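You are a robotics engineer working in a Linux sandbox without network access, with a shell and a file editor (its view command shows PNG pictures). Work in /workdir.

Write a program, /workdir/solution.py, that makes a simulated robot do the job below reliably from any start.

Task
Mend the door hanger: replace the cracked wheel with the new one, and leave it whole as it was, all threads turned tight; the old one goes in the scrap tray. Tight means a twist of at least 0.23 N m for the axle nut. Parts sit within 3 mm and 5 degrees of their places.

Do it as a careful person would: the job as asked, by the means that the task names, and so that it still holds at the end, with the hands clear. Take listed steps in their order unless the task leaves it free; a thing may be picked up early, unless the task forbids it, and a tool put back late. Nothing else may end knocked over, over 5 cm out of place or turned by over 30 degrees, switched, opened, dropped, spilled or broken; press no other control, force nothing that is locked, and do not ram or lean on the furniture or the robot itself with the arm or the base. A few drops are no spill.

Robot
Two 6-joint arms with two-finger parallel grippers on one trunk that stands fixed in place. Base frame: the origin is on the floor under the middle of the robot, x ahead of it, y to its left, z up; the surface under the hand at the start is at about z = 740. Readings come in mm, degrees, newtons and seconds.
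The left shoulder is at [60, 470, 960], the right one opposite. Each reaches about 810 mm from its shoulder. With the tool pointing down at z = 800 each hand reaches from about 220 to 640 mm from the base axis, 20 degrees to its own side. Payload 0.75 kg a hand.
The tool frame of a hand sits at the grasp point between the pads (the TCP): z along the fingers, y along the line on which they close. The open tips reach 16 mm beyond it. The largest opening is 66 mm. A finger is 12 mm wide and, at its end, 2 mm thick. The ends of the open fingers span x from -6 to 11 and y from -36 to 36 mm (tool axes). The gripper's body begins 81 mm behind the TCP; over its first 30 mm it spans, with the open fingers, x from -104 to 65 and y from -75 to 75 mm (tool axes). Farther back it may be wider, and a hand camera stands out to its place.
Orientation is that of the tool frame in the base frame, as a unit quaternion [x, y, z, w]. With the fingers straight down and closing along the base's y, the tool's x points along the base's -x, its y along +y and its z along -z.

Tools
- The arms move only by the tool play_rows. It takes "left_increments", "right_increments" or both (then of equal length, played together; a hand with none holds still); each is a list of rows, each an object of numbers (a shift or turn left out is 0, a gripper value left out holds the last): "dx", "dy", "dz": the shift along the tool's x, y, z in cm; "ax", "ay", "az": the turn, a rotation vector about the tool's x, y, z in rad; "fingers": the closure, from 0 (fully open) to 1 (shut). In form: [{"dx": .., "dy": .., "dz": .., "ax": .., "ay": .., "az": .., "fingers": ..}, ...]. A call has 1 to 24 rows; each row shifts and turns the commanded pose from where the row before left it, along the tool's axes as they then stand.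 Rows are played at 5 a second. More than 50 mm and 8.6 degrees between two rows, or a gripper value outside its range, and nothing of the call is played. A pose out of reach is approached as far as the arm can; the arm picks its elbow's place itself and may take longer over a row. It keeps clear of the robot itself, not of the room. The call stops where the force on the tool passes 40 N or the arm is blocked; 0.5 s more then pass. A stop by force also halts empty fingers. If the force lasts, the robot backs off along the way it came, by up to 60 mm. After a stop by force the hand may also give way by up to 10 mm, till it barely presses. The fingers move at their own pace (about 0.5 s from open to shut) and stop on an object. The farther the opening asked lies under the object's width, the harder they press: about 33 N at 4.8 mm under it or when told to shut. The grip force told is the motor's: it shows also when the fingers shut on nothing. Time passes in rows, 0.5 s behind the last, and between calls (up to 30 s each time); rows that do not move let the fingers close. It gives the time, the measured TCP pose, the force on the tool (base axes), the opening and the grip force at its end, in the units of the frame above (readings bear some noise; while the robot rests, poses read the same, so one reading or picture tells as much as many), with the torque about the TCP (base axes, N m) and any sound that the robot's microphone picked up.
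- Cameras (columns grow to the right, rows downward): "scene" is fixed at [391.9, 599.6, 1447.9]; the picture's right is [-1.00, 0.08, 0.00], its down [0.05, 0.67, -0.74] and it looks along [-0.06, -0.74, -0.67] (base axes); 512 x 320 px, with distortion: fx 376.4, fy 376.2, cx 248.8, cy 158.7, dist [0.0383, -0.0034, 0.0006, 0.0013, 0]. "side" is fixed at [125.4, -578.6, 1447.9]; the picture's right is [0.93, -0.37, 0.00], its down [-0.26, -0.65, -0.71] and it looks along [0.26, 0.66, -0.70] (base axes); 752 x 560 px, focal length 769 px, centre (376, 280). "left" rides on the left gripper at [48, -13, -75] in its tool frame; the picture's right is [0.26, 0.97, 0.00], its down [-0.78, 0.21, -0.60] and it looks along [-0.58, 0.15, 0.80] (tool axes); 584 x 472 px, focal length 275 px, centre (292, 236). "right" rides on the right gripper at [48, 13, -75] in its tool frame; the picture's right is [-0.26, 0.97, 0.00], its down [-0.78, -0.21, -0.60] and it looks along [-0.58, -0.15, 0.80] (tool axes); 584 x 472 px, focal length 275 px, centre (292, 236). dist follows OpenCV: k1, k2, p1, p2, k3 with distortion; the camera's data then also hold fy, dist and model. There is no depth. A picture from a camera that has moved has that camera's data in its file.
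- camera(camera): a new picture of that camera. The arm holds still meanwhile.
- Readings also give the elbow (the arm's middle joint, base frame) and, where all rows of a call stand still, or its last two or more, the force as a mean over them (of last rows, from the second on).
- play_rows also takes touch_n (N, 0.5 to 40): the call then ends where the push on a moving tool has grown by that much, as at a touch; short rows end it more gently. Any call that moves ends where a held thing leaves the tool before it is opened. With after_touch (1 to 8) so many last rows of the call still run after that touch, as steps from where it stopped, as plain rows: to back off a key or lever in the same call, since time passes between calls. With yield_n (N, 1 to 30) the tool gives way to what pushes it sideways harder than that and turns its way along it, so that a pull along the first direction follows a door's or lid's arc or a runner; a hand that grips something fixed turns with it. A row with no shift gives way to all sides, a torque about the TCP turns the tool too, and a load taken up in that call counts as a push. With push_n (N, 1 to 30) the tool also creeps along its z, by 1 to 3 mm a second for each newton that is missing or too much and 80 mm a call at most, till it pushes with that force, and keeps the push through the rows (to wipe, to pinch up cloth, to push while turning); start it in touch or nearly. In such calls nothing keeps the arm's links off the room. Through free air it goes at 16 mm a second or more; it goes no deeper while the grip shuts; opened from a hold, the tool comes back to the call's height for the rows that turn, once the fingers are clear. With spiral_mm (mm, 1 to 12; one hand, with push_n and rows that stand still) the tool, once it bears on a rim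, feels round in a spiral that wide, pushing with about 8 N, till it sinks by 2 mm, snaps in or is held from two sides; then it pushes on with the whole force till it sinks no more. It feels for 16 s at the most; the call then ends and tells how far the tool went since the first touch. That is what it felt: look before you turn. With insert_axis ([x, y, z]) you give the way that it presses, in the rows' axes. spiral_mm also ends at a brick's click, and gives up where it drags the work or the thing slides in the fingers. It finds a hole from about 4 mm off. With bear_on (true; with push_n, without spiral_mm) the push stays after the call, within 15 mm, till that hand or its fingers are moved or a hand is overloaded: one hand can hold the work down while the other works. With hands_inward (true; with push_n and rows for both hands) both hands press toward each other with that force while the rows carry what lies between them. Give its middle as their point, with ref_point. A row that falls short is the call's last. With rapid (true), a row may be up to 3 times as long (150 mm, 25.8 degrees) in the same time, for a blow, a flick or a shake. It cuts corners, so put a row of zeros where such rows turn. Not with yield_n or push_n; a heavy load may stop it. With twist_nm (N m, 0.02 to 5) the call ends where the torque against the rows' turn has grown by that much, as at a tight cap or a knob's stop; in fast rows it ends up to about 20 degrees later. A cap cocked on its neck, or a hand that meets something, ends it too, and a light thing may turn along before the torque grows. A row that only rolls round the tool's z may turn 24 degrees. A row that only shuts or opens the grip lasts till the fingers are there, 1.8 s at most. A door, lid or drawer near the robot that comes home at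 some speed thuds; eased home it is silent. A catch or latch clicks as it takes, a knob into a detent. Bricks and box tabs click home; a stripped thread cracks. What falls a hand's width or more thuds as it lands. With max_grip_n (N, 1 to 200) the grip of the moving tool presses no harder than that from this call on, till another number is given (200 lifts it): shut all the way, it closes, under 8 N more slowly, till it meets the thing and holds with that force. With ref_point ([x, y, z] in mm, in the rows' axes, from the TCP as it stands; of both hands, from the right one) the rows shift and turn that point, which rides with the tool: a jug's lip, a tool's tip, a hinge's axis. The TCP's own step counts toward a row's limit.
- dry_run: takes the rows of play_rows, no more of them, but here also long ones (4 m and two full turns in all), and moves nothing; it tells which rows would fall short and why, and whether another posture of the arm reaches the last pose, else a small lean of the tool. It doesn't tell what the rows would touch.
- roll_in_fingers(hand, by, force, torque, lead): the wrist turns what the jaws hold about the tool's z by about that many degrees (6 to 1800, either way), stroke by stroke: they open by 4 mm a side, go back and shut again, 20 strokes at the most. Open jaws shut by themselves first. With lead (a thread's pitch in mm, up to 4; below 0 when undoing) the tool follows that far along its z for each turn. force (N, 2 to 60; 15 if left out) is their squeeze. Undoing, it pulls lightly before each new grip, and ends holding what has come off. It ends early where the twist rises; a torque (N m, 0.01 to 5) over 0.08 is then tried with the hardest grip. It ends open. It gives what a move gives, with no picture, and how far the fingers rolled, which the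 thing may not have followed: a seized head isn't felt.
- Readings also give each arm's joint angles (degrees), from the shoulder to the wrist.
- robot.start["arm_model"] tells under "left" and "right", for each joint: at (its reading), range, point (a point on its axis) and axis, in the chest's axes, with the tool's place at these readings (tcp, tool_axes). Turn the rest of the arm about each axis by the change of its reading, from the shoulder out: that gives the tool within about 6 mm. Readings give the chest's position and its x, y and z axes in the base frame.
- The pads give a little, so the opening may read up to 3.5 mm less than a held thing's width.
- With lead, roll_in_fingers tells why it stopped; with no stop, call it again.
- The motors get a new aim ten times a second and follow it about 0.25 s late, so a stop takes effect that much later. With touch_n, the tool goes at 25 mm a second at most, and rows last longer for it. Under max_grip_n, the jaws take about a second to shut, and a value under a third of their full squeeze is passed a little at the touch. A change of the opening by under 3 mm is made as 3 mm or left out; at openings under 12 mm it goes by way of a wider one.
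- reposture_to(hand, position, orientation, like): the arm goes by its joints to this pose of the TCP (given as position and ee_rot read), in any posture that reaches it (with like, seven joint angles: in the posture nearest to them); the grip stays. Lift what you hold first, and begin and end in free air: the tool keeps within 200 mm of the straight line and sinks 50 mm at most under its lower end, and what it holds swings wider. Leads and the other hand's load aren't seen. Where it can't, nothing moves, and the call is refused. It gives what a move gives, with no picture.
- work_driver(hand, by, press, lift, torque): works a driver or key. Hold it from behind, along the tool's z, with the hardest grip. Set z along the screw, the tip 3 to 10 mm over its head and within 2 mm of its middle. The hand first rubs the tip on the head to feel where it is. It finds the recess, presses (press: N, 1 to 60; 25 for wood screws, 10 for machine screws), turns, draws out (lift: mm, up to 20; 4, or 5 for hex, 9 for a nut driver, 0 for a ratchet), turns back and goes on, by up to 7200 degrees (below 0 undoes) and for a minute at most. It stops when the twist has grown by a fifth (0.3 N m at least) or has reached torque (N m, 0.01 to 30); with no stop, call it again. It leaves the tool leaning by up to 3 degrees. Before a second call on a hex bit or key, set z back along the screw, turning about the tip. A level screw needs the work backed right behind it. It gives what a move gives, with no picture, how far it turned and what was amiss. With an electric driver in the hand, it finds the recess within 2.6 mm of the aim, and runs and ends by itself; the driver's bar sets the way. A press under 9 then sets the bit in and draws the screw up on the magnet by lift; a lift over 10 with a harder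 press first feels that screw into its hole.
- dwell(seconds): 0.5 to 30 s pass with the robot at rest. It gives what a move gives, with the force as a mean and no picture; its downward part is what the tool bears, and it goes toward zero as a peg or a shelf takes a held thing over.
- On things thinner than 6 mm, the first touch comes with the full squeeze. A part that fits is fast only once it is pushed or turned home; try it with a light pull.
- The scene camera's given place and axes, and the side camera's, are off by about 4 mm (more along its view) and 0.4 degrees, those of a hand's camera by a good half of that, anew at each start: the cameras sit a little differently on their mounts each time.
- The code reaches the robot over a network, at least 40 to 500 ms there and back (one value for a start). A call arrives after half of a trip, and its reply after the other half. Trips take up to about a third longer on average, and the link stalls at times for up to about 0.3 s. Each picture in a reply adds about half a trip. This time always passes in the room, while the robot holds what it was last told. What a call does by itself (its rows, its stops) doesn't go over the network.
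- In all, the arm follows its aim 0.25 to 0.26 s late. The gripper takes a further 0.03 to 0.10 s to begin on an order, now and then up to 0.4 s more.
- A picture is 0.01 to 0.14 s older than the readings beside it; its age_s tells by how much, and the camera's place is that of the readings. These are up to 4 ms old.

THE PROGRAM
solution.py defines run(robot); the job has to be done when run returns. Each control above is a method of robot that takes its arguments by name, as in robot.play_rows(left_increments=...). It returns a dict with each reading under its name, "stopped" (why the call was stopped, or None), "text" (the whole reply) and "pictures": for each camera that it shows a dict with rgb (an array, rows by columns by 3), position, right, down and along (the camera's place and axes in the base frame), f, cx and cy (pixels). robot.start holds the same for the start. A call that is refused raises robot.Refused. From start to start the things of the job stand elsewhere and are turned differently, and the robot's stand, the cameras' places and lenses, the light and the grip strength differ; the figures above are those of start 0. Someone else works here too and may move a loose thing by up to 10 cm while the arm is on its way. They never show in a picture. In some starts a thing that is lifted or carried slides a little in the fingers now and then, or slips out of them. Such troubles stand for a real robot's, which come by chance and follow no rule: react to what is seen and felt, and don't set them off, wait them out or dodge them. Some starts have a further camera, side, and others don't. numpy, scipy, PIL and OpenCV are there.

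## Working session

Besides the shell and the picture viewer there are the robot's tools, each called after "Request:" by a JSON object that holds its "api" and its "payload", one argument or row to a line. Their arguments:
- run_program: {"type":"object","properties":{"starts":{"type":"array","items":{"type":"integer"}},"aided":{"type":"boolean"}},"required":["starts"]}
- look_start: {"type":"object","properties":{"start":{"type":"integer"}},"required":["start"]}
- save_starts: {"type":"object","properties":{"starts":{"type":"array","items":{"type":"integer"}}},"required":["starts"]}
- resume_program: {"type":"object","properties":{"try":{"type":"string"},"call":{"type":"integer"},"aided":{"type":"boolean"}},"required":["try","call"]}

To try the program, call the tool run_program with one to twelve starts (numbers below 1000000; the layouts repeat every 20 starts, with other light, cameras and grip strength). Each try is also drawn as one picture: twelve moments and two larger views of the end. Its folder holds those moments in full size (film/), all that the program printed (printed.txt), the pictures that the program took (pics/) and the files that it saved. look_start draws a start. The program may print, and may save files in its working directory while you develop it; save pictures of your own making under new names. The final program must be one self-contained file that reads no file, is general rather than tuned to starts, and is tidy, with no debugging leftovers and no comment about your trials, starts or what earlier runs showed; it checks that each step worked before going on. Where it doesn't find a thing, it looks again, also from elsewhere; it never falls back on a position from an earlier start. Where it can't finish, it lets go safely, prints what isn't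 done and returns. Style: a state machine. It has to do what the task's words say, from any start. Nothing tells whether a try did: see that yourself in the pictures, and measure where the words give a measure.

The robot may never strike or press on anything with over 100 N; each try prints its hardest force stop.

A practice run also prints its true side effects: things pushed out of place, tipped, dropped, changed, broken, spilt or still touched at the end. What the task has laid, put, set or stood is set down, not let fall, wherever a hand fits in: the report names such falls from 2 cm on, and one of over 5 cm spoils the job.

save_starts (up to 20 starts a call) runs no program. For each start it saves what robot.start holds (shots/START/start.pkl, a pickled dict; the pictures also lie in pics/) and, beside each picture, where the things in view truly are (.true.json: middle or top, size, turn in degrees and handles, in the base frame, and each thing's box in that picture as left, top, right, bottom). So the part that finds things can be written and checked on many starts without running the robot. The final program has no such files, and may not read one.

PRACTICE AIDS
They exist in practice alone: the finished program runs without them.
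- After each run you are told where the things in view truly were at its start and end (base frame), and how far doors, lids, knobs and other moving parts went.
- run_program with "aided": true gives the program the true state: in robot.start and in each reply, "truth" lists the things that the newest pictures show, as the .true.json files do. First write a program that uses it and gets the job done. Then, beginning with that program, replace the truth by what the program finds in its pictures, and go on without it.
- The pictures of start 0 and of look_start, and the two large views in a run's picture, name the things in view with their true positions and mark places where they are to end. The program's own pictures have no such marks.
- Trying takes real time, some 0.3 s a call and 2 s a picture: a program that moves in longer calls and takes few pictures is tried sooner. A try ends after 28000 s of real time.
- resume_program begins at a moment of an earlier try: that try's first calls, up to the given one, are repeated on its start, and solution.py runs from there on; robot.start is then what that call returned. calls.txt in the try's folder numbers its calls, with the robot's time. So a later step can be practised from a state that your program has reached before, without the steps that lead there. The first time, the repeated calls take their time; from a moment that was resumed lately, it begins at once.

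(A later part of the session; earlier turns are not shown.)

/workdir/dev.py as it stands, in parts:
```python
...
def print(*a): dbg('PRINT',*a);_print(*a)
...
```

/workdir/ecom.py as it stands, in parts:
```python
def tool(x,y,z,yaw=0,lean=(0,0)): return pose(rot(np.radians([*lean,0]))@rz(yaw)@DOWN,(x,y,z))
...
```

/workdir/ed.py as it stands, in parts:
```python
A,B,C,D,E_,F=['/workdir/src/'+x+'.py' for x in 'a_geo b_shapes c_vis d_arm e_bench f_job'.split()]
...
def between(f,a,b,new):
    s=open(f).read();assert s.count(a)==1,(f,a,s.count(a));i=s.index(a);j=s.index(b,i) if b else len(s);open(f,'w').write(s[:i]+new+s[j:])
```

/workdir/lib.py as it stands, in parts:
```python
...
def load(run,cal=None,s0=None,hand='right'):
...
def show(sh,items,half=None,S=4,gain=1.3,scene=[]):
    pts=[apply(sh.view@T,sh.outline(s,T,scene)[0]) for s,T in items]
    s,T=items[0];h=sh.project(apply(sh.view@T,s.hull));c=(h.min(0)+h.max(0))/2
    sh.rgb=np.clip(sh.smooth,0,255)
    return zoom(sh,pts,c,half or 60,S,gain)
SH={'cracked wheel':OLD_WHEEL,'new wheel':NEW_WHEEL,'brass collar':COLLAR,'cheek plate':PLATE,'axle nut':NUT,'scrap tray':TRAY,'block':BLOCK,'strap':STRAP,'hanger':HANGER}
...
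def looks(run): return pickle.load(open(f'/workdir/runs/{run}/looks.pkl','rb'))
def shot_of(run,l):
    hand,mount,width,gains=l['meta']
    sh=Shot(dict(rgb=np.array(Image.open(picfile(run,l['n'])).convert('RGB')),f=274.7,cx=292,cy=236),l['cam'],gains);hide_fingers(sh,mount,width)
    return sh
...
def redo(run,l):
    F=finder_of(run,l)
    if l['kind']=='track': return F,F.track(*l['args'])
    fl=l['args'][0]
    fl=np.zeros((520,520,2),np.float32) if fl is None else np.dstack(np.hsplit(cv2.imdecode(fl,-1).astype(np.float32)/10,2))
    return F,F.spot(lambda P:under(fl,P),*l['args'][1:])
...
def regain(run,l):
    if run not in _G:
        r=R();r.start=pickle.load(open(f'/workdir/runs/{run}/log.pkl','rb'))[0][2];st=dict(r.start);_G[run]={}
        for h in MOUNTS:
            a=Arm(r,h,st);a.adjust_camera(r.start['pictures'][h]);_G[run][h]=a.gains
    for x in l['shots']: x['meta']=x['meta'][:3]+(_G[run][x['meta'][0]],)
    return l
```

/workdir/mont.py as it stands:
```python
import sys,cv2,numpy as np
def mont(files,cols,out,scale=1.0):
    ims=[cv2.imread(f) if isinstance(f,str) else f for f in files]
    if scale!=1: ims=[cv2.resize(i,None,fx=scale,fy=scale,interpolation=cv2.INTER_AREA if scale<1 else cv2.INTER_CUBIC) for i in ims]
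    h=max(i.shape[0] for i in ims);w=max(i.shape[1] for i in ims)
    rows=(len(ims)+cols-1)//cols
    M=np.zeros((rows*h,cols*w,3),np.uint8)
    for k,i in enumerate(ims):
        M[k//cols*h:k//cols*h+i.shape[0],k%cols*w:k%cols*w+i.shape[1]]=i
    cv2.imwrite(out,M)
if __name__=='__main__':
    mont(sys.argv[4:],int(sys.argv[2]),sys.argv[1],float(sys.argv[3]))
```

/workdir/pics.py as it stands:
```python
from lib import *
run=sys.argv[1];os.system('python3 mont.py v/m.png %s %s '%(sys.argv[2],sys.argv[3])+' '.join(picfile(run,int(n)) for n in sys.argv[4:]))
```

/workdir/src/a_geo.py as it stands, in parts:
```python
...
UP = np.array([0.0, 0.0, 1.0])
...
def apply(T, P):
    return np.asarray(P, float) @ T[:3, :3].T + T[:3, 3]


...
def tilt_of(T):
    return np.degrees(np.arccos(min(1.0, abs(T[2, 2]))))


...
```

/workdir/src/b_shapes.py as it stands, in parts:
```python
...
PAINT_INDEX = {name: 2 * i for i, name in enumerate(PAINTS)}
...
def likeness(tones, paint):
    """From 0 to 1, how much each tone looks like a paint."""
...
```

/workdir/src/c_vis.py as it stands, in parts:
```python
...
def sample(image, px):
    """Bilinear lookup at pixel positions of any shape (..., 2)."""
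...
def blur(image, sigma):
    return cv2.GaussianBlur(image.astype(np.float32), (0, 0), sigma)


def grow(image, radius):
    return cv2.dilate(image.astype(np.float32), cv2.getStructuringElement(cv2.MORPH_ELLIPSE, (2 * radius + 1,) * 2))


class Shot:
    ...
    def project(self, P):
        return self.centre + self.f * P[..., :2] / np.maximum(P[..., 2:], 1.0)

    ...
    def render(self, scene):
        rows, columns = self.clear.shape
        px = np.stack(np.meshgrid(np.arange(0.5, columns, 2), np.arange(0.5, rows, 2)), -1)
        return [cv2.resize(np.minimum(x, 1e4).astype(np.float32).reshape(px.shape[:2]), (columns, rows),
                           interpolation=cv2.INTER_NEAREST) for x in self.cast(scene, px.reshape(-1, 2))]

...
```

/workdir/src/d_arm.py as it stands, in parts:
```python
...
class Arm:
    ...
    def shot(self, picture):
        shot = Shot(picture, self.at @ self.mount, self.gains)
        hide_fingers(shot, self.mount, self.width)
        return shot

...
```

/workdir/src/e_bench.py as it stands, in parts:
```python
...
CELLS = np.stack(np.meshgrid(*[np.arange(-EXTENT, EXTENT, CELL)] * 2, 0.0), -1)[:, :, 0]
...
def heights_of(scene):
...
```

```bash
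cd /workdir && sed -n 330,650p src/f_job.py; cat dev.py; cat lg.sh; cat lib.py
```

```text
            found = Finder(shots, part.shape, self.scene()).spot(self.terrain().floor, near, radius, level=is_tray)
            if found.merit > 0.22 and (is_tray or found.share > 0.7):
                part.expect(found.T, 2, 4)
                if is_tray:
                    part.expect(pose(rz(yaw_of(found.T)), found.T[:3, 3] * [1, 1, 0]), (6, 6, 1), (0.7, 0.7, 8))
                closer = self.view(found.T[:3, 3], 60 + part.shape.radius)
                if closer and self.refit(part, closer):
                    return 'choose'
                part.lost = True
        part.T, self.fresh = shift(*near), []
        raise Setback(f'{part.name} is not to be seen')

    def pick(self):
        """Looks at the part from just above, grips it and lifts it clear."""
        part, wanted = self.part, self.target
        arm, grasp = self.plan(wanted)
        for _ in range(3):
            self.travel(arm, shift(z=HOVER) @ grasp)
            if not self.refit(part, self.look()):
                return 'choose'
            arm, grasp = self.plan(wanted)
            if arm is self.arm and arm.near(grasp):
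                break
        else:
            raise Setback(f'{part.name} does not stay where it is seen')
        self.fresh = []
        way_in = unit(UP - grasp[2, 1] * grasp[:3, 1])
        arm.go(shift(z=arm.at[2, 3] - grasp[2, 3]) @ grasp, width=part.opening)
        arm.go(shift(*way_in * (2 * part.half + 4)) @ grasp)
        arm.go(grasp, pace=10)
        self.close_on(part, grasp)
        self.take_up(part)
        arm.rise(self.lift_of(part) + 4, pace=8)
        return 'carry'

    def close_on(self, part, grasp, leeway=1.0):
        miss = self.arm.settle(grasp, across=0.8, height=leeway, turn=2)
        if np.hypot(*miss[:2]) > 3 or abs(miss[2]) > leeway + 2:
            raise Setback(f'the fingers do not get down to {part.name}')
        if abs(self.arm.grip(0) - part.width - 0.5) > 3.5:
            raise Setback(f'the fingers did not close on {part.name}')

    def take_up(self, part):
        self.held, self.arm.load = part, part.weight
        self.hold = inv(self.arm.at) @ part.T
        self.hold = self.hold if self.hold[2, 2] < 0 else self.hold @ pose(DOWN)
        self.hold[1, 3] = 0

    def carry(self):
        """Brings the held part over its target, and there sees how it sits in the fingers."""
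        part, arm, seen = self.held, self.arm, False
        for _ in range(5):
            terrain = self.terrain()
            self.goal = self.placing(arm, self.hold, self.places(part, self.target, terrain, arm), terrain)[1]
            if self.goal is None:
                self.target = 'bench'
            elif seen and arm.near(self.goal):
                return 'fit' if self.target == 'seat' else 'set_down'
            else:
                self.travel(arm, shift(z=20) @ self.goal)
                shot, seen = self.look(), True
                if not self.refit_held(shot) or self.target == 'tray' and not self.refit(self.tray, shot):
                    self.target = 'bench'
        raise Setback(f'there is no place for {part.name}')

    def refit_held(self, shot):
        part, arm = self.held, self.arm
        if arm.width < part.width - 4:
            raise Setback(f'{part.name} is not in the fingers')
        into = adjoint(pose(self.hold[:3, :3].T))
        part.cov = into @ spread((2, 0.3, 2), (1.5, 5, 2)) @ into.T
        found = self.refit(part, shot)
        self.hold, part.lost = inv(arm.at) @ part.T, False
        return found

    def set_down(self):
        """Lowers the part until it rests, and lets go."""
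        arm = self.arm
        arm.go(shift(z=arm.at[2, 3] - self.goal[2, 3]) @ self.goal, shift(z=8) @ self.goal)
        if self.lower(self.goal) > 8:
            raise Setback(f'something is in the way under {self.held.name}')
        self.let_go((3, 3, 0.5), (1.5, 1.5, 8))
        return 'confirm'

    def lower(self, goal):
        """Goes down to just under a pose, and tells how far above it the hand came to rest."""
        for _ in range(3):
            before = self.arm.at[2, 3]
            self.arm.go(shift(z=-2) @ goal, pace=5)
            height = self.arm.at[2, 3]
            if height < goal[2, 3] + 0.5 or height > before - 0.5:
                break
        return height - goal[2, 3]

    def let_go(self, mm, deg):
        part, arm = self.held, self.arm
        arm.grip(part.opening)
        self.held, arm.load, self.fresh = None, 0.0, []
        part.expect(self.goal @ self.hold, mm, deg)

    def fit(self):
        """Threads the part over the studs and down onto its seat; a nut is started on its thread."""
        part, arm, goal = self.held, self.arm, self.goal
        underside = (goal @ self.hold)[2, 3] - part.half
        mouth = shift(z=(SHOULDER if underside < SHOULDER - 2 else STUD_TOP) - underside) @ goal
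        over = shift(z=STUD_TOP + 5 - underside) @ goal
        arm.go(shift(z=arm.at[2, 3] - goal[2, 3]) @ goal, over)
        if underside < SHOULDER - 2:
            arm.settle(over, across=1.0, height=3)
            arm.go(shift(z=4) @ mouth, pace=6)
        arm.settle(shift(z=4) @ mouth, height=2)
        if part in self.nuts:
            self.lower(goal)
            stud = (goal @ self.hold)[:3, 3]
            arm.go(*[turned(shift(z=-4) @ goal, rz(deg), stud) for deg in np.linspace(0, FIRST_TURN, 16)])
            self.goal = turned(goal, rz(FIRST_TURN), stud)
            self.let_go((0.7, 0.7, 1.5), (2, 2, 8))
            return 'confirm'
        self.feel_in(mouth)
        if self.lower(goal) > 2.5:
            raise Setback(f'{part.name} sticks above its seat')
        self.let_go((0.7, 0.7, 1.5), (1.5, 1.5, 2))
        return 'confirm'

    def feel_in(self, mouth):
        """Presses lightly and circles ever wider until the bore has taken the stud."""
        arm, turns = self.arm, np.radians(np.arange(0, 720, 45))
        for radius in (0, 1.0, 1.8, 2.6):
            if radius:
                x, y, *_, turn = arm.miss(mouth)
                width = radius * np.linspace(0.5, 1, len(turns))
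                arm.sway(np.c_[x + width * np.cos(turns), y + width * np.sin(turns), turn + 0 * turns], push=7)
            if self.lower(shift(z=-5) @ mouth) < 2:
                return
        raise Setback(f'{self.held.name} does not go onto the studs')

    def confirm(self):
        """Draws the hand back and sees whether the part lies as it was left."""
        self.travel(self.arm, shift(z=HOVER) @ self.arm.at)
        self.refit(self.part, self.look())
        return 'choose'

    def nut_grasp(self, nut, arm, tips):
        """The hand's pose with its tips at a height, on a nut's stud and the flats nearest to its present turn."""
        middle = np.r_[(self.strap @ nut.seat)[:2, 3], nut.T[2, 3]]
        yaw = yaw_of(arm.at) + wrap(yaw_of(nut.T) - yaw_of(arm.at), 60)
        grasp = arm.within_reach(pose(rz(yaw) @ DOWN, np.r_[middle[:2], tips + TIP]), 8, middle)
        return shift(z=0.15 * tilt_of(grasp)) @ grasp

    def reach_nut(self, nut):
        """Looks at a nut from just above and, if it sits on its stud, brings the open fingers down to it."""
        arm = max(self.arms, key=lambda arm: min(arm.slack(nut.T @ pose(DOWN)), 20) + 5 * (arm is self.arm))
        self.travel(arm, shift(z=HOVER) @ self.nut_grasp(nut, arm, PLATE_TOP))
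        if not (self.refit(nut, self.look()) and self.threaded(nut)):
            return False
        self.fresh = []
        over = shift(z=22) @ self.nut_grasp(nut, arm, PLATE_TOP)
        arm.go(over, width=NUT_OPENING)
        arm.settle(over, across=1.5, height=4, turn=5)
        arm.go(shift(z=-14) @ over, pace=8)
        return True

    def regrip(self, nut, deg, by_tips=False):
        """Takes a new grip on a nut with room for a turn; the tips rise clear of the plate while the wrist goes back."""
        arm, sense = self.arm, np.sign(deg)
        arm.grip(NUT_OPENING)
        if sense * arm.twist + abs(deg) > STROKE_END:
            arm.settle(self.nut_grasp(nut, arm, PLATE_TOP + 9), across=2.5, height=3, tilt=3, turn=30)
            arm.roll(-sense * 60 * ((STROKE_END - 8 + sense * arm.twist) // 60))
        underside = max(nut.T[2, 3] - nut.half, PLATE_TOP)
        lowest, highest = max(PLATE_TOP + 0.7, underside - (0 if by_tips else 4)), underside + 2.7
        self.close_on(nut, self.nut_grasp(nut, arm, (lowest + highest) / 2), (highest - lowest) / 2)

    def turn_nut(self, nut, deg, **options):
        """Turns a gripped nut by so much, or as far as the wrist allows, and tells whether the twist stopped it."""
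        arm, sense, before = self.arm, np.sign(deg), self.arm.twist
        stopped = arm.roll(sense * min(abs(deg), STROKE_END - sense * before), **options)
        nut.T = shift(z=PITCH * (arm.twist - before) / 360) @ nut.T
        nut.T[:3, :3] = rz(yaw_of(arm.at) - sense * SLIP * max(arm.width - nut.width, 0))
        return stopped

    def unscrew(self):
        """Runs a nut up and off its thread, lifts it, and sees that the cheek plate stays behind."""
        nut = self.part
        if not self.reach_nut(nut):
            return 'choose'
        arm, nut.tight = self.arm, False
        for _ in range(9):
            to_go = 360 * (STUD_TOP + nut.half - nut.T[2, 3]) / PITCH - 170
            if to_go > 30:
                self.regrip(nut, to_go)
                self.turn_nut(nut, to_go)
        self.regrip(nut, 360, by_tips=True)
        self.turn_nut(nut, 360)
        nut.T[2, 3] = STUD_TOP + nut.half
        self.goal, self.helper = arm.at, arm
        self.take_up(nut)
        arm.rise(9, pace=4)
        found = Finder([self.look()], PLATE, self.scene(self.plate)).track(self.plate.T, spread((1, 1, 6), (3, 3, 1)))
        if found.share < 0.65 or found.T[2, 3] < self.plate.T[2, 3] + 4:
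            arm.rise(self.goal[2, 3] + 20 - arm.at[2, 3], pace=6)
            return 'carry'
        self.lower(self.goal)
        self.let_go((0.7, 0.7, 3), (1, 1, 10))
        return 'confirm'

    def screw(self):
        """Runs a nut down until the twist rises, pressing while it takes the thread, and then turns it tight."""
        nut = self.part
        if not self.reach_nut(nut):
            return 'choose'
        arm = self.arm
        for _ in range(int(self.off_seat(nut)[1] / PITCH) + 6):
            above = self.off_seat(nut)[1]
            self.regrip(nut, -360)
            if above > 7:
                arm.go(shift(z=-3) @ arm.at)
            if self.turn_nut(nut, -360, pace=23 if above > 3 else 8, twist_nm=0.7 * TIGHT):
                nut.tight = self.tighten(nut)
                if nut.tight:
                    break
        arm.grip(nut.opening)
        nut.T[2, 3] = max(nut.T[2, 3], nut.seat[2, 3])
        nut.expect(nut.T, (0.7, 0.7, 3), (1, 1, 10))
        return 'confirm'

    def tighten(self, nut):
        """Turns on in small steps, for a good margin over the twist that is asked, and tells whether that is passed."""
        arm, most = self.arm, 0.0
        for _ in range(4):
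            self.regrip(nut, -25)
            for _ in range(5):
                self.turn_nut(nut, -2.5)
                most = max(most, arm.torque)
                if most > 1.75 * TIGHT or arm.width > nut.width + 0.9:
                    break
            if not 0.6 * TIGHT < most < 1.75 * TIGHT:
                break
            if self.off_seat(nut)[1] < 3:
                nut.T[2, 3] = nut.seat[2, 3]
        return bool(most > 1.15 * TIGHT)

    def inspect(self):
        """A last look at the tray and at the top of the hanger."""
        for parts in ([self.tray, self.old], [self.plate, *self.nuts]):
            shot = self.view(parts[0].T[:3, 3], 90)
            for part in parts if shot else []:
                self.refit(part, shot)
        return 'choose' if self.undone() else 'finish'

    def undone(self):
        return ([f'{self.old.name} is not in {self.tray.name}'] * (not self.scrapped())
                + [f'{part.name} is not in its place' for part in self.parts[1:] if not self.seated(part)]
                + [f'{nut.name} is not turned tight' for nut in self.nuts if not nut.tight])

    def after_setback(self, state):
        """The state to go on with when one has failed."""
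        self.setbacks += 1
        if self.part:
            self.part.setbacks += 3 if state == 'search' else 1
        hopeless = self.setbacks > (40 if self.surveyed else 3) or self.part and self.part.setbacks > 12
        ending = {'give_up': 'release', 'release': 'finish', 'finish': 'report'}
        return ending.get(state, 'give_up' if hopeless else 'recover')

    def note_drop(self):
        arm, part = self.arm, self.held
        if part:
            part.T = arm.at @ self.hold
            if arm.width < part.width - 4:
                part.lost, self.held, arm.load, self.fresh = True, None, 0.0, []

    def recover(self):
        """Frees the hand and goes on from how things are now."""
        self.note_drop()
        arm, part = self.arm, self.held
        if part:
            arm.rise(self.lift_of(part) + 4, pace=8)
            if part.setbacks % 3 == 0:
                self.target = 'bench'
            return 'carry'
        if arm.width > 3:
            arm.grip(arm.width + 10)
        return 'choose' if self.surveyed else 'survey'

    def give_up(self):
        """Puts what is still held on a free place of the bench."""
        self.note_drop()
        if self.held:
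            self.target = 'bench'
            self.carry()
            self.set_down()
        return 'release'

    def release(self):
        """Opens the fingers, but only once what they hold rests on something."""
        self.note_drop()
        if self.held:
            with suppress(Setback):
                self.arm.go(shift(z=self.held.half - self.held.T[2, 3]) @ self.arm.at, pace=4, touch_n=12)
        self.held = None
        self.arm.grip(self.arm.width + 10)
        return 'finish'

    def finish(self):
        for arm in list(self.out):
            self.retire(arm)
        return 'report'

    def report(self):
        undone = self.undone()
        print('Not done: ' + '; '.join(undone) if undone else 'The hanger is mended.')


def run(robot):
    job, state = Job(robot), 'survey'
    while state:
        try:
            state = getattr(job, state)()
        except (Setback, robot.Refused) as setback:
            print(f'Setback in {state}: {setback}')
            state = job.after_setback(state)


# ---- DEV
import pickle, time, traceback
np.set_printoptions(precision=2,suppress=True,linewidth=250)
LOG=[];DBG=[];LOOKS=[];JOB=[];T0=time.time()
def dbg(*a):
    DBG.append('[%d] '%(len(LOG)-1)+' '.join(str(round(float(x),2)) if isinstance(x,(float,np.floating)) else str(x) for x in a))
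def say(*a): dbg(*a);print(DBG[-1])
class Rec:
    def __init__(s,robot): s.r=robot; s.start=robot.start; s.Refused=robot.Refused; s.last=robot.start; s.n=0; s.wait=0; LOG.append(('start',{},robot.start))
    def __getattr__(s,n):
        def f(**k):
            t=time.time();r=getattr(s.r,n)(**k); s.wait+=time.time()-t; LOG.append((n,k,{a:b for a,b in r.items() if a!='pictures'}))
            if r.get('stopped'): dbg('STOPPED',r['stopped'])
            if n=='camera': s.n+=1
            s.last=r
            if len(LOG)>MAXCALLS or s.n>MAXPICS or JOB[0].setbacks>MAXSET: raise KeyboardInterrupt('calls')
            return r
        return f
MAXCALLS=2200;MAXPICS=150;MAXSET=10
NAMES={id(OLD_WHEEL):'cracked wheel',id(NEW_WHEEL):'new wheel',id(COLLAR):'brass collar',id(PLATE):'cheek plate',id(NUT):'axle nut',id(TRAY):'scrap tray',id(BLOCK):'block',id(STRAP):'strap',id(HANGER):'hanger'}
def true_of(shape,T):
    r=JOB[0].robot;A=[t['centre'] for t in r.start.get('truth',[]) if t['name']=='cracked wheel']
    c=[(np.array(t['centre'])-[A[0][0],A[0][1],740],t['tilt']) for t in r.last.get('truth',[]) if t['name']==NAMES[id(shape)]] if A else []
    return min(c,key=lambda x:np.linalg.norm(x[0]-T[:3,3])) if c else None
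def hook(cls,name,after=None,before=None):
    f=getattr(cls,name)
    def g(s,*a,**k):
        b=before(s,*a,**k) if before else None
        r=f(s,*a,**k)
        if after: after(s,r,b,*a,**k)
        return r
    setattr(cls,name,g)
for _n in 'survey search pick carry set_down fit confirm unscrew screw inspect recover give_up finish drag'.split():
    if hasattr(Job,_n): hook(Job,_n,before=lambda s,n=_n:dbg('==',n,s.part and s.part.name,s.target,s.arm.hand,'t=%d'%(time.time()-T0)))
DEPTH=[0]
def _rec(kind,s,r,args):
    tr=true_of(s.shape,r.T)
    dbg('  ',kind,NAMES[id(s.shape)],'pic',[x.n for x in s.shots],'share',r.share,'merit',r.merit,r.T[:3,3],'tilt',tilt_of(r.T),'yaw',yaw_of(r.T),*(('ERR',apply(r.T,s.shape.middle)-tr[0],tr[1]) if tr else ()))
    LOOKS.append(dict(kind=kind,shots=[dict(n=x.n,cam=x.camera,meta=x.meta) for x in s.shots],shape=NAMES[id(s.shape)],scene=[(NAMES[id(a)],T.copy()) for a,T in s.scene],args=args,T=r.T,share=r.share,merit=r.merit,truth=tr))
def _in(s,*a,**k): DEPTH[0]+=1
def _out(s,r,b,floor,near,radius,level):
    DEPTH[0]-=1;fl=getattr(getattr(floor,'__self__',None),'floors',None);_rec('spot',s,r,(None if fl is None else cv2.imencode('.png',(np.hstack([fl[...,0],fl[...,1]])*10).astype(np.uint16))[1],near,radius,level))
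hook(Finder,'spot',_out,_in)
hook(Finder,'track',lambda s,r,b,*a:DEPTH[0] or _rec('track',s,r,a))
def _shot(s,r,b,p): r.n=s.robot.n;r.meta=(s.hand,s.mount,s.width,np.copy(s.gains))
hook(Arm,'shot',_shot)
hook(Arm,'learn',lambda s,r,b,seen,w:dbg('   learn',s.hand,'pic',s.robot.n,'res',apply(inv(s.expect(s.joints)[0])@seen,[0,0,74])-[0,0,74],'moved',(s.at-b)[:3,3],np.degrees(s.errors[:6]),s.errors[6:9],np.degrees(s.errors[9])),lambda s,*a:s.at)
hook(Workshop,'refit_strap',lambda s,r,b,sh:dbg('   strap',s.strap[:2,3],yaw_of(s.strap)))
hook(Arm,'settle',lambda s,r,b,*a,**k:dbg('   settled',len(LOG)-b,r),lambda s,*a,**k:len(LOG))
hook(Arm,'go',lambda s,r,b,*a,**k:dbg('   go',a[-1][:3,3],'miss',s.miss(a[-1]),'F',s.reading('mean force'),'w',s.width))
hook(Arm,'sway',lambda s,r,b,*a,**k:k and dbg('   sway',s.at[:3,3],'F',s.reading('mean force')))
hook(Arm,'roll',lambda s,r,b,d,**k:dbg('   roll',d,'twist',s.twist,'torque',s.torque,'w',s.width,s.at[:3,3],'F',s.reading('mean force')))
hook(Arm,'grip',lambda s,r,b,w:dbg('   grip',w,r,s.reading('gripper_force')))
hook(Workshop,'fly',lambda s,r,b,arm,g:dbg('   fly',arm.hand,g[:3,3],'yaw',yaw_of(g),'lean',tilt_of(g),'slack',arm.slack(g),'at',arm.at[:3,3]))
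hook(Job,'best_grasp',lambda s,r,b,*a:dbg('   grasp',s.target,r[0],r[1] and (r[1].hand,r[2][:3,3],round(yaw_of(r[2])),round(tilt_of(r[2]))),'%.1fs'%(time.time()-b)),lambda *a:time.time())
hook(Job,'__init__',before=lambda s,r:JOB.append(s))
_run=run;_print=print
def print(*a): dbg('PRINT',*a);_print(*a)
def run(robot):
    robot=Rec(robot)
    try: _run(robot)
    except BaseException: print(traceback.format_exc()[-(30 if 'KeyboardI' in traceback.format_exc() else 900):])
    finally:
        j=JOB[0];print('calls',len(LOG),'pics',robot.n,'real',int(time.time()-T0),'wait',int(robot.wait),'undone',len(j.undone()))
        t=j.terrain();cv2.imwrite('map.png',np.dstack([j.bare*120,np.clip(t.feared*2,0,255),np.clip(t.floors[...,0]*2,0,255)]).astype(np.uint8))
        pickle.dump(LOG,open('log.pkl','wb'));pickle.dump(LOOKS,open('looks.pkl','wb'));open('dbg.txt','w').write('\n'.join(DBG)+'\n')
#!/bin/sh
# lg.sh run from to : compact log
awk -v a=$2 -v b=$3 '{n=substr($1,2)+0} n>=a&&n<=b' /workdir/runs/$1/dbg.txt | grep -v "${4:-strap \[}" | sed 's/ moved.*//; s/  */ /g' | cut -c1-170
import glob,pickle,json,os,sys
for f in sorted(glob.glob('/workdir/src/[a-f]_*.py')): exec(open(f).read())
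from PIL import Image
np.set_printoptions(precision=2,suppress=True,linewidth=220)
def dbg(*a): pass
class R: pass
def load(run,cal=None,s0=None,hand='right'):
    L=pickle.load(open(f'/workdir/runs/{run}/log.pkl','rb'))
    r=R();r.start=pickle.load(open(f'/workdir/runs/{s0 or run}/log.pkl','rb'))[0][2]
    st=dict(r.start);a=Arm(r,hand,st)
    a.errors,a.mount,a.cov=pickle.load(open(f'/workdir/runs/{cal or run}/cal.pkl','rb'))[:3]
    files=sorted(f for f in glob.glob(f'/workdir/runs/{run}/pics/*.png') if not os.path.basename(f).startswith('000'))
    out={};i=0
    for n,k,rep in L[1:]:
        if n=='camera':
            f=files[i];i+=1;j=json.load(open(f[:-4]+'.json'))
            pic=dict(rgb=np.array(Image.open(f).convert('RGB')),f=274.7,cx=292,cy=236)
            out[int(os.path.basename(f)[:3])]=(pic,a.at,a.width)
        else: st.update(rep)
    return a,out
def ring_pts(r,z,at=(0,0),n=72):
    t=np.linspace(0,2*np.pi,n,endpoint=False);return np.c_[at[0]+r*np.cos(t),at[1]+r*np.sin(t),np.full(n,z)]
def zoom(sh,pts,c,half,S=6,gain=1):
    x0,y0=int(c[0]-half),int(c[1]-half)
    im=cv2.warpAffine(sh.rgb,np.array([[S,0,-S*x0],[0,S,-S*y0]],float),(2*half*S,2*half*S),flags=cv2.INTER_CUBIC)
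    im=np.clip(255*(np.maximum(im,0)/255.)**(1/gain),0,255).astype(np.uint8)
    for P in pts:
        for p in (sh.project(P)-[x0,y0])*S: cv2.circle(im,(int(round(p[0])),int(round(p[1]))),1,(0,255,255),-1)
    return im
def show(sh,items,half=None,S=4,gain=1.3,scene=[]):
    pts=[apply(sh.view@T,sh.outline(s,T,scene)[0]) for s,T in items]
    s,T=items[0];h=sh.project(apply(sh.view@T,s.hull));c=(h.min(0)+h.max(0))/2
    sh.rgb=np.clip(sh.smooth,0,255)
    return zoom(sh,pts,c,half or 60,S,gain)
SH={'cracked wheel':OLD_WHEEL,'new wheel':NEW_WHEEL,'brass collar':COLLAR,'cheek plate':PLATE,'axle nut':NUT,'scrap tray':TRAY,'block':BLOCK,'strap':STRAP,'hanger':HANGER}
def picfile(run,n): return sorted(f for f in glob.glob(f'/workdir/runs/{run}/pics/*.png') if not os.path.basename(f).startswith('000'))[n-1]
def looks(run): return pickle.load(open(f'/workdir/runs/{run}/looks.pkl','rb'))
def shot_of(run,l):
    hand,mount,width,gains=l['meta']
    sh=Shot(dict(rgb=np.array(Image.open(picfile(run,l['n'])).convert('RGB')),f=274.7,cx=292,cy=236),l['cam'],gains);hide_fingers(sh,mount,width)
    return sh
def finder_of(run,l): return Finder([shot_of(run,x) for x in l['shots']],SH[l['shape']],[(SH[n],T) for n,T in l['scene']])
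def redo(run,l):
    F=finder_of(run,l)
    if l['kind']=='track': return F,F.track(*l['args'])
    fl=l['args'][0]
    fl=np.zeros((520,520,2),np.float32) if fl is None else np.dstack(np.hsplit(cv2.imdecode(fl,-1).astype(np.float32)/10,2))
    return F,F.spot(lambda P:under(fl,P),*l['args'][1:])
_G={}
def regain(run,l):
    if run not in _G:
        r=R();r.start=pickle.load(open(f'/workdir/runs/{run}/log.pkl','rb'))[0][2];st=dict(r.start);_G[run]={}
        for h in MOUNTS:
            a=Arm(r,h,st);a.adjust_camera(r.start['pictures'][h]);_G[run][h]=a.gains
    for x in l['shots']: x['meta']=x['meta'][:3]+(_G[run][x['meta'][0]],)
    return l
```

```bash
cd /workdir && cat t21.py; ls runs | tr '\n' ' '; nproc; time python3 t21.py 025_start3 025_start4 025_start5 025_start13 025_start15 023_start1 023_start7 2>&1 | tail -40
```

```text
from lib import *
import collections,multiprocessing as mp
cv2.setNumThreads(1)
def f(run):
    out=[]
    for i,l in enumerate(looks(run)):
        if l['kind']!='track' or not l['truth']: continue
        F,r=redo(run,regain(run,l));e=apply(r.T,F.shape.middle)-l['truth'][0]
        ctx='false' if np.linalg.norm(e)>8 else 'held' if l['shots'][0]['meta'][2]<60 else 'bench' if r.T[2,3]<20 else 'hanger'
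        out.append((l['shape'],ctx,run,i,l['share'],l['merit'],r.share,r.merit,*e))
    return out
with mp.Pool(2) as p: O=sum(p.map(f,sys.argv[1:],1),[])
D=collections.defaultdict(list)
for o in O: D[o[:2]].append(o)
for k in sorted(D):
    a=np.array([o[4:] for o in D[k]]);w=D[k][a[:,2].argmin()]
    print(*k,len(a),'old min',a[:,:2].min(0),'med',np.median(a[:,:2],0),'new min',a[:,2:4].min(0),'med',np.median(a[:,2:4],0),'err',a[:,4:].mean(0),a[:,4:].std(0),w[2:4])
002_start0 003_start0 004_start1 005_start1 006_start1 007_start1 008_start0 008_start3 008_start6 009_start0 010_start0 011_start6 012_start0 013_start6 014_start0 015_start0 016_start0 017_start0 017_start6 018_start0 019_start0 019_start1 019_start3 019_start6 020_start15 021_start3 022_start3 022_start7 023_start1 023_start7 024_start1 024_start3 025_start0 025_start13 025_start15 025_start3 025_start4 025_start5 026_start15 027_start5 2
axle nut bench 32 old min [0.  0.6] med [0.8  0.94] new min [0.77 0.81] med [0.87 1.05] err [0.06 0.15 0.1 ] [0.37 0.77 0.37] ('025_start13', 69)
axle nut false 9 old min [ 0.   -0.51] med [0.42 0.4 ] new min [ 0.   -0.51] med [0.47 0.38] err [-17.28  66.67   8.25] [19.06 39.83  5.11] ('025_start13', 50)
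axle nut hanger 79 old min [0.95 0.54] med [1.   0.76] new min [0.74 0.56] med [0.87 0.79] err [-0.1  -0.44  1.03] [0.59 0.55 0.6 ] ('025_start3', 49)
axle nut held 35 old min [0.53 0.12] med [0.85 0.35] new min [0.62 0.26] med [0.88 0.47] err [ 0.14 -0.1  -0.24] [0.63 0.77 0.68] ('025_start13', 16)
brass collar bench 20 old min [0.86 0.77] med [0.91 0.9 ] new min [0.85 0.8 ] med [0.91 1.08] err [-0.36  0.05 -0.58] [0.27 0.26 0.29] ('025_start3', 40)
brass collar hanger 17 old min [0.63 0.45] med [0.8  0.53] new min [0.62 0.49] med [0.79 0.66] err [ 0.08 -0.35 -0.49] [0.38 0.35 0.39] ('025_start13', 46)
brass collar held 19 old min [0.85 0.42] med [0.92 0.51] new min [0.85 0.45] med [0.92 0.66] err [ 0.06 -0.09 -0.59] [0.57 0.33 0.54] ('025_start15', 39)
cheek plate bench 16 old min [0.9  0.76] med [0.91 0.99] new min [0.9  0.79] med [0.91 1.  ] err [ 0.2  -0.    0.75] [0.25 0.55 0.53] ('025_start15', 23)
cheek plate false 1 old min [0.44 0.53] med [0.44 0.53] new min [0.44 0.57] med [0.44 0.57] err [ -2.61   0.41 -12.12] [0. 0. 0.] ('025_start13', 25)
cheek plate hanger 20 old min [0.94 0.37] med [0.97 0.54] new min [0.93 0.36] med [0.96 0.55] err [ 0.16 -0.01  0.49] [0.42 0.33 0.26] ('025_start13', 23)
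cheek plate held 26 old min [0.85 0.18] med [0.94 0.77] new min [0.83 0.19] med [0.94 0.8 ] err [0.19 0.   0.1 ] [0.64 0.61 0.84] ('025_start13', 14)
cracked wheel bench 21 old min [0.89 0.56] med [0.98 0.76] new min [0.88 0.62] med [0.98 0.83] err [ 0.05 -0.03  0.07] [0.48 0.41 0.14] ('025_start15', 29)
cracked wheel hanger 9 old min [0.97 0.52] med [0.98 0.58] new min [0.98 0.54] med [0.99 0.61] err [ 0.05 -0.25  0.01] [0.55 0.36 0.14] ('025_start4', 33)
cracked wheel held 12 old min [0.92 0.6 ] med [0.96 0.63] new min [0.93 0.61] med [0.96 0.71] err [ 0.26 -0.27  0.57] [0.71 0.52 0.68] ('023_start7', 31)
new wheel bench 18 old min [0.7  0.39] med [0.87 0.69] new min [0.72 0.28] med [0.88 0.74] err [ 0.24 -0.69 -0.23] [1.45 1.4  0.43] ('025_start15', 34)
new wheel false 2 old min [ 0.01 -0.4 ] med [ 0.01 -0.39] new min [ 0.01 -0.55] med [ 0.01 -0.55] err [ 2.96 71.81  1.82] [0.7  1.54 1.03] ('025_start4', 37)
new wheel hanger 7 old min [0.8  0.48] med [0.87 0.57] new min [0.8  0.37] med [0.87 0.57] err [ 0.35 -0.21  0.16] [0.6  0.39 0.19] ('023_start1', 39)
new wheel held 8 old min [0.68 0.22] med [0.79 0.58] new min [0.71 0.29] med [0.81 0.6 ] err [ 0.13 -0.07  0.01] [0.55 0.44 0.4 ] ('025_start13', 38)
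scrap tray bench 13 old min [0.44 0.24] med [0.51 0.48] new min [0.4  0.22] med [0.51 0.53] err [0.54 0.85 0.34] [1.85 1.06 0.93] ('025_start15', 12)
scrap tray false 3 old min [ 0.15 -0.05] med [0.3  0.05] new min [ 0.11 -0.04] med [0.35 0.06] err [11.04  9.6   0.1 ] [3.26 2.85 0.97] ('025_start5', 30)
scrap tray held 7 old min [0.38 0.15] med [0.51 0.16] new min [0.43 0.14] med [0.54 0.18] err [0.68 0.49 0.61] [0.72 1.02 0.84] ('025_start15', 32)
real	0m52.953s
user	1m41.762s
sys	0m0.403s
```

```bash
cd /workdir && cat > t22.py <<'E'
from lib import *
ims=[]
for a in sys.argv[1:]:
    run,i=a.split(':');l=regain(run,looks(run)[int(i)]);F,r=redo(run,l)
    print(a,l['kind'],l['shape'],[x['n'] for x in l['shots']],'share',r.share,'merit',r.merit,r.T[:3,3],tilt_of(r.T),'guess',l['args'][0][:3,3] if l['kind']=='track' else '','truth',l['truth'])
    ims.append(show(F.shots[-1],[(F.shape,r.T)],half=125,S=2,scene=F.scene))
Image.fromarray(np.hstack(ims)).save('v/m.png')
E
python3 t22.py 025_start5:30 025_start13:25 025_start15:34; grep -n "scrap tray" runs/025_start5/dbg.txt | cut -c1-200;  grep -h "track new wheel" runs/025_start*/dbg.txt | cut -c1-200 | head -30
```

```text
025_start5:30 track scrap tray [30] share 0.1105121293800539 merit -0.039128358783310654 [-99.78 191.29  -0.46] 0.557918022067417 guess [-101.44  189.9     0.42] truth (array([-114.,  183.,   14.]), 0)
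025_start13:25 track cheek plate [25] share 0.44017094017094016 merit 0.5704648834647109 [-116.61  135.41    3.78] 0.07396964485003285 guess [-122.   138.     3.8] truth (array([-114.,  135.,   16.]), 14)
025_start15:34 track new wheel [34] share 0.7221095334685599 merit 0.27671673949207976 [ -48.46 -188.34   10.93] 1.2712537405786088 guess [ -48.48 -188.99   10.76] truth (array([ -48., -189.,   11.]), 0)
43:[29] == search the scrap tray None right t=69
44:[29]    spot scrap tray pic [4, 5, 6, 7, 8, 9, 10, 11, 12] share 0.71 merit 0.69 [-114.2   181.42    3.66] tilt 3.37 yaw 67.75 ERR [ 0.5  -1.21  3.14] 0
46:[31]    track scrap tray pic [13] share 0.56 merit 0.46 [-101.44  189.9     0.42] tilt 0.55 yaw 65.93 ERR [12.53  7.03 -0.08] 0
251:[225]    track scrap tray pic [30] share 0.15 merit -0.05 [-99.75 191.41  -0.52] tilt 0.57 yaw 65.69 ERR [14.12  8.46 -1.02] 0
252:[225]    track scrap tray pic [30] share 0.3 merit 0.05 [-107.59  196.73    2.07] tilt 1.11 yaw 66.51 ERR [ 6.25 13.94  1.57] 0
268:[234] == search the scrap tray bench left t=385
272:[237]    spot scrap tray pic [32, 33] share 0.56 merit 0.44 [-113.24  181.92    4.07] tilt 2.24 yaw -114.56 ERR [ 0.24 -1.02  3.56] 0
276:[239]    track scrap tray pic [34] share 0.56 merit 0.56 [-113.97  181.74    2.37] tilt 0.46 yaw -113.62 ERR [ 0.14 -1.26  1.87] 0
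293:[251]    track scrap tray pic [36] share 0.47 merit 0.19 [-114.24  181.38    2.68] tilt 0.3 yaw -113.92 ERR [-0.28 -1.56  2.18] 0
591:[507]    track scrap tray pic [61] share 0.65 merit 0.24 [-115.18  181.89    2.98] tilt 0.74 yaw -114.27 ERR [-1.34 -1.19  2.48] 0
[29]    track new wheel pic [12] share 0.81 merit 0.45 [-72.68 -59.13  11.1 ] tilt 0.76 yaw -74.28 ERR [ 0.33 -0.16  0.1 ] 0
[31]    track new wheel pic [12] share 0.83 merit 0.78 [ -28.06 -238.92   10.69] tilt 0.36 yaw -163.52 ERR [-0.1   0.07 -0.31] 0
[276]    track new wheel pic [35] share 0.97 merit 0.8 [ -28.32 -239.26   10.43] tilt 0.26 yaw -163.4 ERR [-0.35 -0.27 -0.57] 0
[286]    track new wheel pic [36] share 0.68 merit 0.61 [-138.54 -133.56   35.35] tilt 0.26 yaw -165.08 ERR [-0.57  0.43 -0.65] 1
[292]    track new wheel pic [37] share 0.89 merit 0.78 [-134.81 -132.62   10.97] tilt 0.12 yaw -166.32 ERR [-0.84  0.37 -0.03] 0
[296]    track new wheel pic [38] share 0.87 merit 0.74 [-134.41 -132.91   11.42] tilt 0.18 yaw -168.11 ERR [-0.45  0.08  0.42] 0
[303]    track new wheel pic [39] share 0.9 merit 0.6 [ -2.2    1.1  115.79] tilt 0.74 yaw -165.25 ERR [ 0.77  0.09 -0.21] 0
[315]    track new wheel pic [40] share 0.89 merit 0.59 [-0.17 -0.5  54.09] tilt 0.27 yaw -165.37 ERR [ 0.8  -0.51  0.09] 0
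[29]    track new wheel pic [12] share 0.86 merit 0.57 [ -48.48 -188.99   10.76] tilt 1.26 yaw 141.34 ERR [-0.51  0.04 -0.24] 0
[242]    track new wheel pic [34] share 0.7 merit 0.39 [ -48.46 -188.33   10.96] tilt 1.27 yaw 141.34 ERR [-0.49  0.69 -0.04] 0
[244]    track new wheel pic [35] share 0.76 merit 0.55 [ -48.3  -188.58   11.07] tilt 1.11 yaw 141.34 ERR [-0.33  0.45  0.07] 0
[255]    track new wheel pic [36] share 0.79 merit 0.5 [  0.69  -1.73 113.83] tilt 0.83 yaw 119.73 ERR [ 0.67  0.31 -0.17] 1
[268]    track new wheel pic [37] share 0.83 merit 0.48 [-0.38 -0.46 53.95] tilt 0.1 yaw 119.5 ERR [ 0.6  -0.43 -0.05] 0
[29]    track new wheel pic [12] share 0.82 merit 0.71 [ -99.99 -250.69   10.54] tilt 1.08 yaw -148.12 ERR [ 3.98 -2.71 -0.46] 0
[238]    track new wheel pic [37] share 0.98 merit 0.61 [-104.04 -248.46   10.69] tilt 0.35 yaw -148.38 ERR [-0.07 -0.48 -0.31] 0
[248]    track new wheel pic [38] share 0.86 merit 0.61 [  2.73  -3.25 112.18] tilt 1.31 yaw 59.95 ERR [-0.25 -0.22  0.18] 1
[261]    track new wheel pic [39] share 0.87 merit 0.62 [-1.43  0.07 54.39] tilt 0.36 yaw 59.48 ERR [0.59 0.1  0.39] 0
[29]    track new wheel pic [12] share 0.94 merit 0.67 [109.61  73.3   11.82] tilt 0.68 yaw -135.42 ERR [ 4.58 -3.73  0.82] 0
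[248]    track new wheel pic [37] share 0.01 merit -0.4 [109.69  73.38  11.79] tilt 0.68 yaw -135.43 ERR [ 3.66 73.35  0.79] 0
[248]    track new wheel pic [37] share 0.01 merit -0.39 [109.55  73.67  11.45] tilt 0.62 yaw -135.43 ERR [ 3.53 73.64  0.45] 0
[252]    track new wheel pic [39] share 0.9 merit 0.43 [105.67  -0.73  10.21] tilt 0.38 yaw 50.77 ERR [-0.3  -0.71 -0.79] 0
[257]    track new wheel pic [40] share 0.86 merit 0.66 [106.14  -0.42  11.07] tilt 0.62 yaw 53.38 ERR [ 0.17 -0.39  0.07] 0
[267]    track new wheel pic [41] share 0.74 merit 0.22 [ -2.17  -0.92 116.72] tilt 0.68 yaw 45.4 ERR [-0.15  0.11  0.72] 1
[277]    track new wheel pic [42] share 0.97 merit 0.52 [ 0.05  0.2  54.12] tilt 0.26 yaw 44.83 ERR [-0.93  0.22  0.12] 0
[29]    track new wheel pic [12] share 0.92 merit 0.67 [ 89.66 -28.52  10.7 ] tilt 0.55 yaw 21.04 ERR [-0.3  -4.51 -0.3 ] 0
[263]    track new wheel pic [38] share 0.82 merit 0.46 [ 89.75 -23.89  10.78] tilt 0.59 yaw 21.04 ERR [-0.22  0.12 -0.22] 0
[272]    track new wheel pic [39] share 0.75 merit 0.47 [ -2.06  -1.04 116.24] tilt 0.39 yaw 15.54 ERR [ 0.98 -1.03  0.24] 0
[281]    track new wheel pic [40] share 0.85 merit 0.55 [ 0.65  0.58 54.52] tilt 0.03 yaw 15.32 ERR [ 0.69 -0.42  0.52] 0
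```

View /workdir/v/m.png

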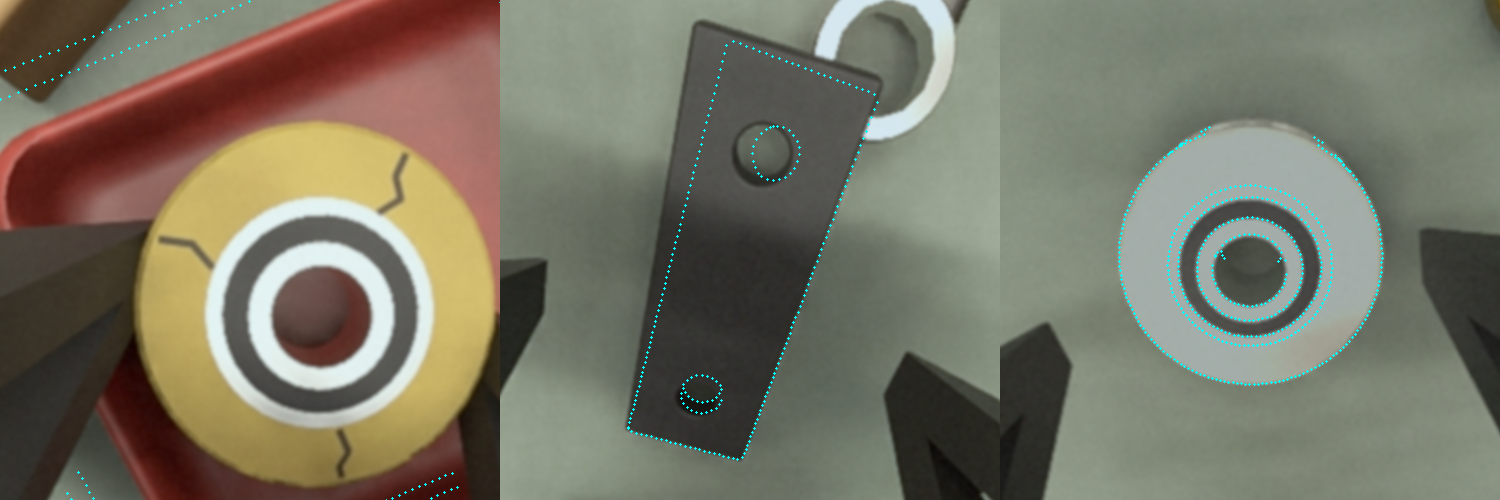

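```bash
cd /workdir && python3 t22.py 025_start5:13 && cp v/m.png v/m1.png; python3 - <<'E'
import pickle
L=pickle.load(open('/workdir/runs/025_start13/log.pkl','rb'))
for t in L[0][2]['truth']: print(t['name'],t['centre'],t.get('size'),t.get('turn'),t.get('tilt'))
E
python3 pics.py 025_start13 3 0.8 7 9 11 23 24 25
```

```text
025_start5:13 track axle nut [14] share 0.9702970297029703 merit 0.7737764543851747 [ 0.83 -0.56 86.21] 0.4439745641559401 guess [ 0.74 -0.19 86.  ] truth (array([ 0.,  0., 86.]), 0)
new wheel [442.0, -184.0, 751.0] [56.0, 56.0, 22.0] None 0
brass collar [470.0, 55.0, 809.0] [26.0, 25.0, 8.0] None 0
cheek plate [470.0, 23.0, 818.0] [100.0, 36.0, 8.0] None 0
axle nut [470.0, 55.0, 826.0] [17.0, 20.0, 8.0] None 0
axle nut [470.0, -9.0, 826.0] [17.0, 20.0, 8.0] None 0
cracked wheel [470.0, 55.0, 794.0] [56.0, 56.0, 22.0] None 0Traceback (most recent call last):
  File "<stdin>", line 3, in <module>
KeyError: 'centre'
```

View /workdir/v/m.png

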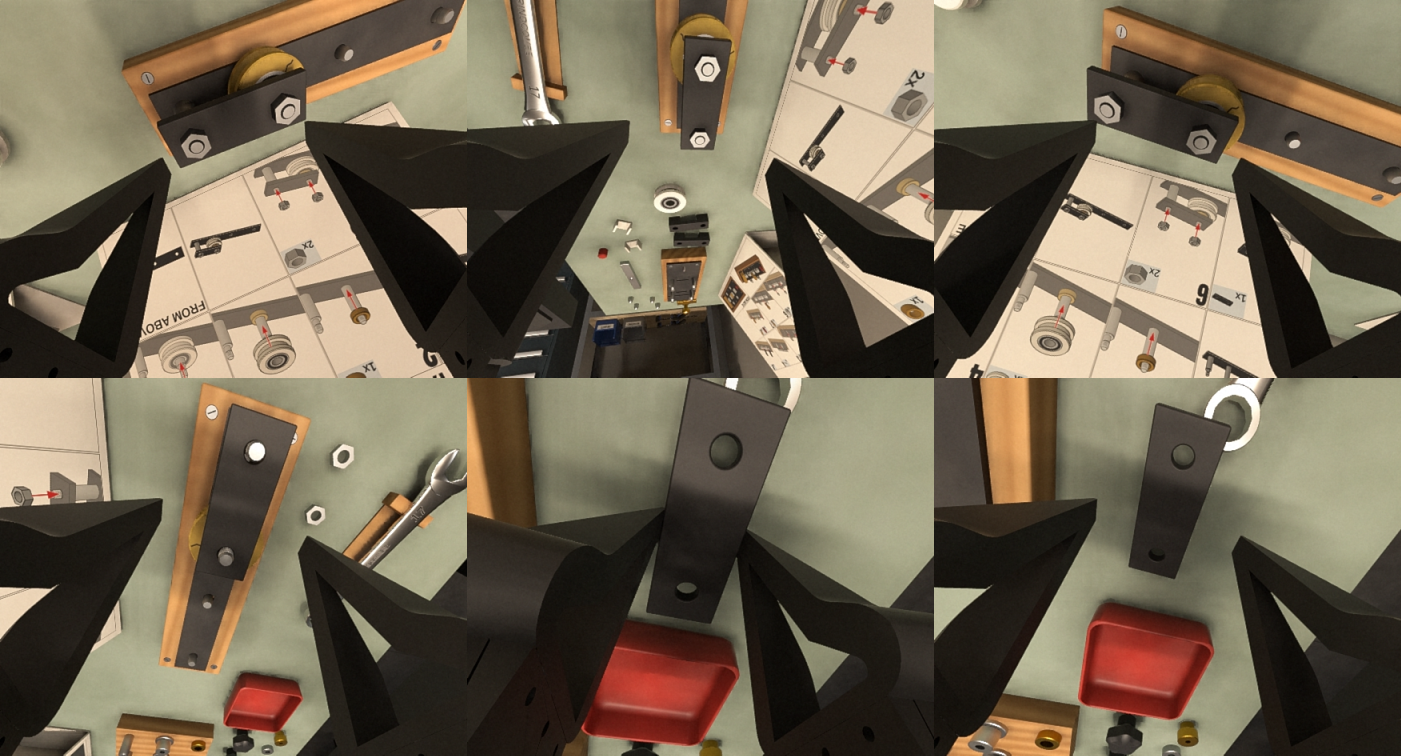

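```bash
cd /workdir && cat ed.py && python3 - <<'E'
from ed import *
between(E_,'def note_bare','class Terrain','''class Chart:
    """Where pictures showed the bench bare, and where they showed something at the height of an overhanging tool."""

    def __init__(self):
        self.bare, self.overhung = np.zeros((2,) + CELLS.shape[:2], np.float32)

    def enter(self, shot, scene):
        open_to_view = shot.clear * (grow(shot.render(scene)[1], 2) == 0)
        like_bench = likeness(blur(shot.tones, 1), PAINT_INDEX['table'])

        def at_height(z):
            P = apply(shot.view, CELLS + z * UP)
            px, near = shot.project(P), (P[..., 2] > 20) & (np.linalg.norm(P, axis=2) < 2 * shot.camera[2, 3])
            return near & (sample(open_to_view, px) > 0.99), sample(like_bench, px) > 0.4

        shows, bare = at_height(0)
        self.bare[shows] = np.where(bare, 1, 0.75 * self.bare)[shows]
        shows, bare = at_height(22)
        self.overhung = np.clip(self.overhung + shows * (2 * grow(blur(shows & ~bare, 0.7) > 0.4, 3) - 1), -2, 2)


''')
E
grep -n "class Chart" -A24 src/e_bench.py | tail -8
cat > t23.py <<'E'
from lib import *
ims=[]
for run in sys.argv[2:]:
    c=Chart();done=set()
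    for l in looks(run):
        l=regain(run,l)
        if l['shape']=='hanger': continue
        for x in l['shots']:
            if x['n'] in done or x['n']>int(sys.argv[1]): continue
            done.add(x['n']);scene=[(SH[n],T) for n,T in l['scene']]+[(SH[l['shape']],l['T'])]*(l['kind']=='track')
            c.enter(shot_of(run,x),scene)
    h=heights_of(scene)
    ims.append(np.dstack([(c.overhung>0)*255,(h>0)*200,c.bare*160]).astype(np.uint8)[80:440,140:400])
Image.fromarray(cv2.resize(np.hstack(ims),None,fx=1.3,fy=1.3)).save('v/m.png')
E
python3 t23.py 23 025_start13 025_start3 025_start4 025_start5 025_start15
```

```text
A,B,C,D,E_,F=['/workdir/src/'+x+'.py' for x in 'a_geo b_shapes c_vis d_arm e_bench f_job'.split()]
def sub(f,a,b):
    s=open(f).read();assert s.count(a)==1,(f,a,s.count(a));open(f,'w').write(s.replace(a,b))
def between(f,a,b,new):
    s=open(f).read();assert s.count(a)==1,(f,a,s.count(a));i=s.index(a);j=s.index(b,i) if b else len(s);open(f,'w').write(s[:i]+new+s[j:])
59-        shows, bare = at_height(22)
60-        self.overhung = np.clip(self.overhung + shows * (2 * grow(blur(shows & ~bare, 0.7) > 0.4, 3) - 1), -2, 2)
61-
62-
63-class Terrain:
64-    """What a hand must keep off: the known scene, and all of the bench that hasn't been seen bare."""
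65-
66-    def __init__(self, bare, scene, left_out, world):
```

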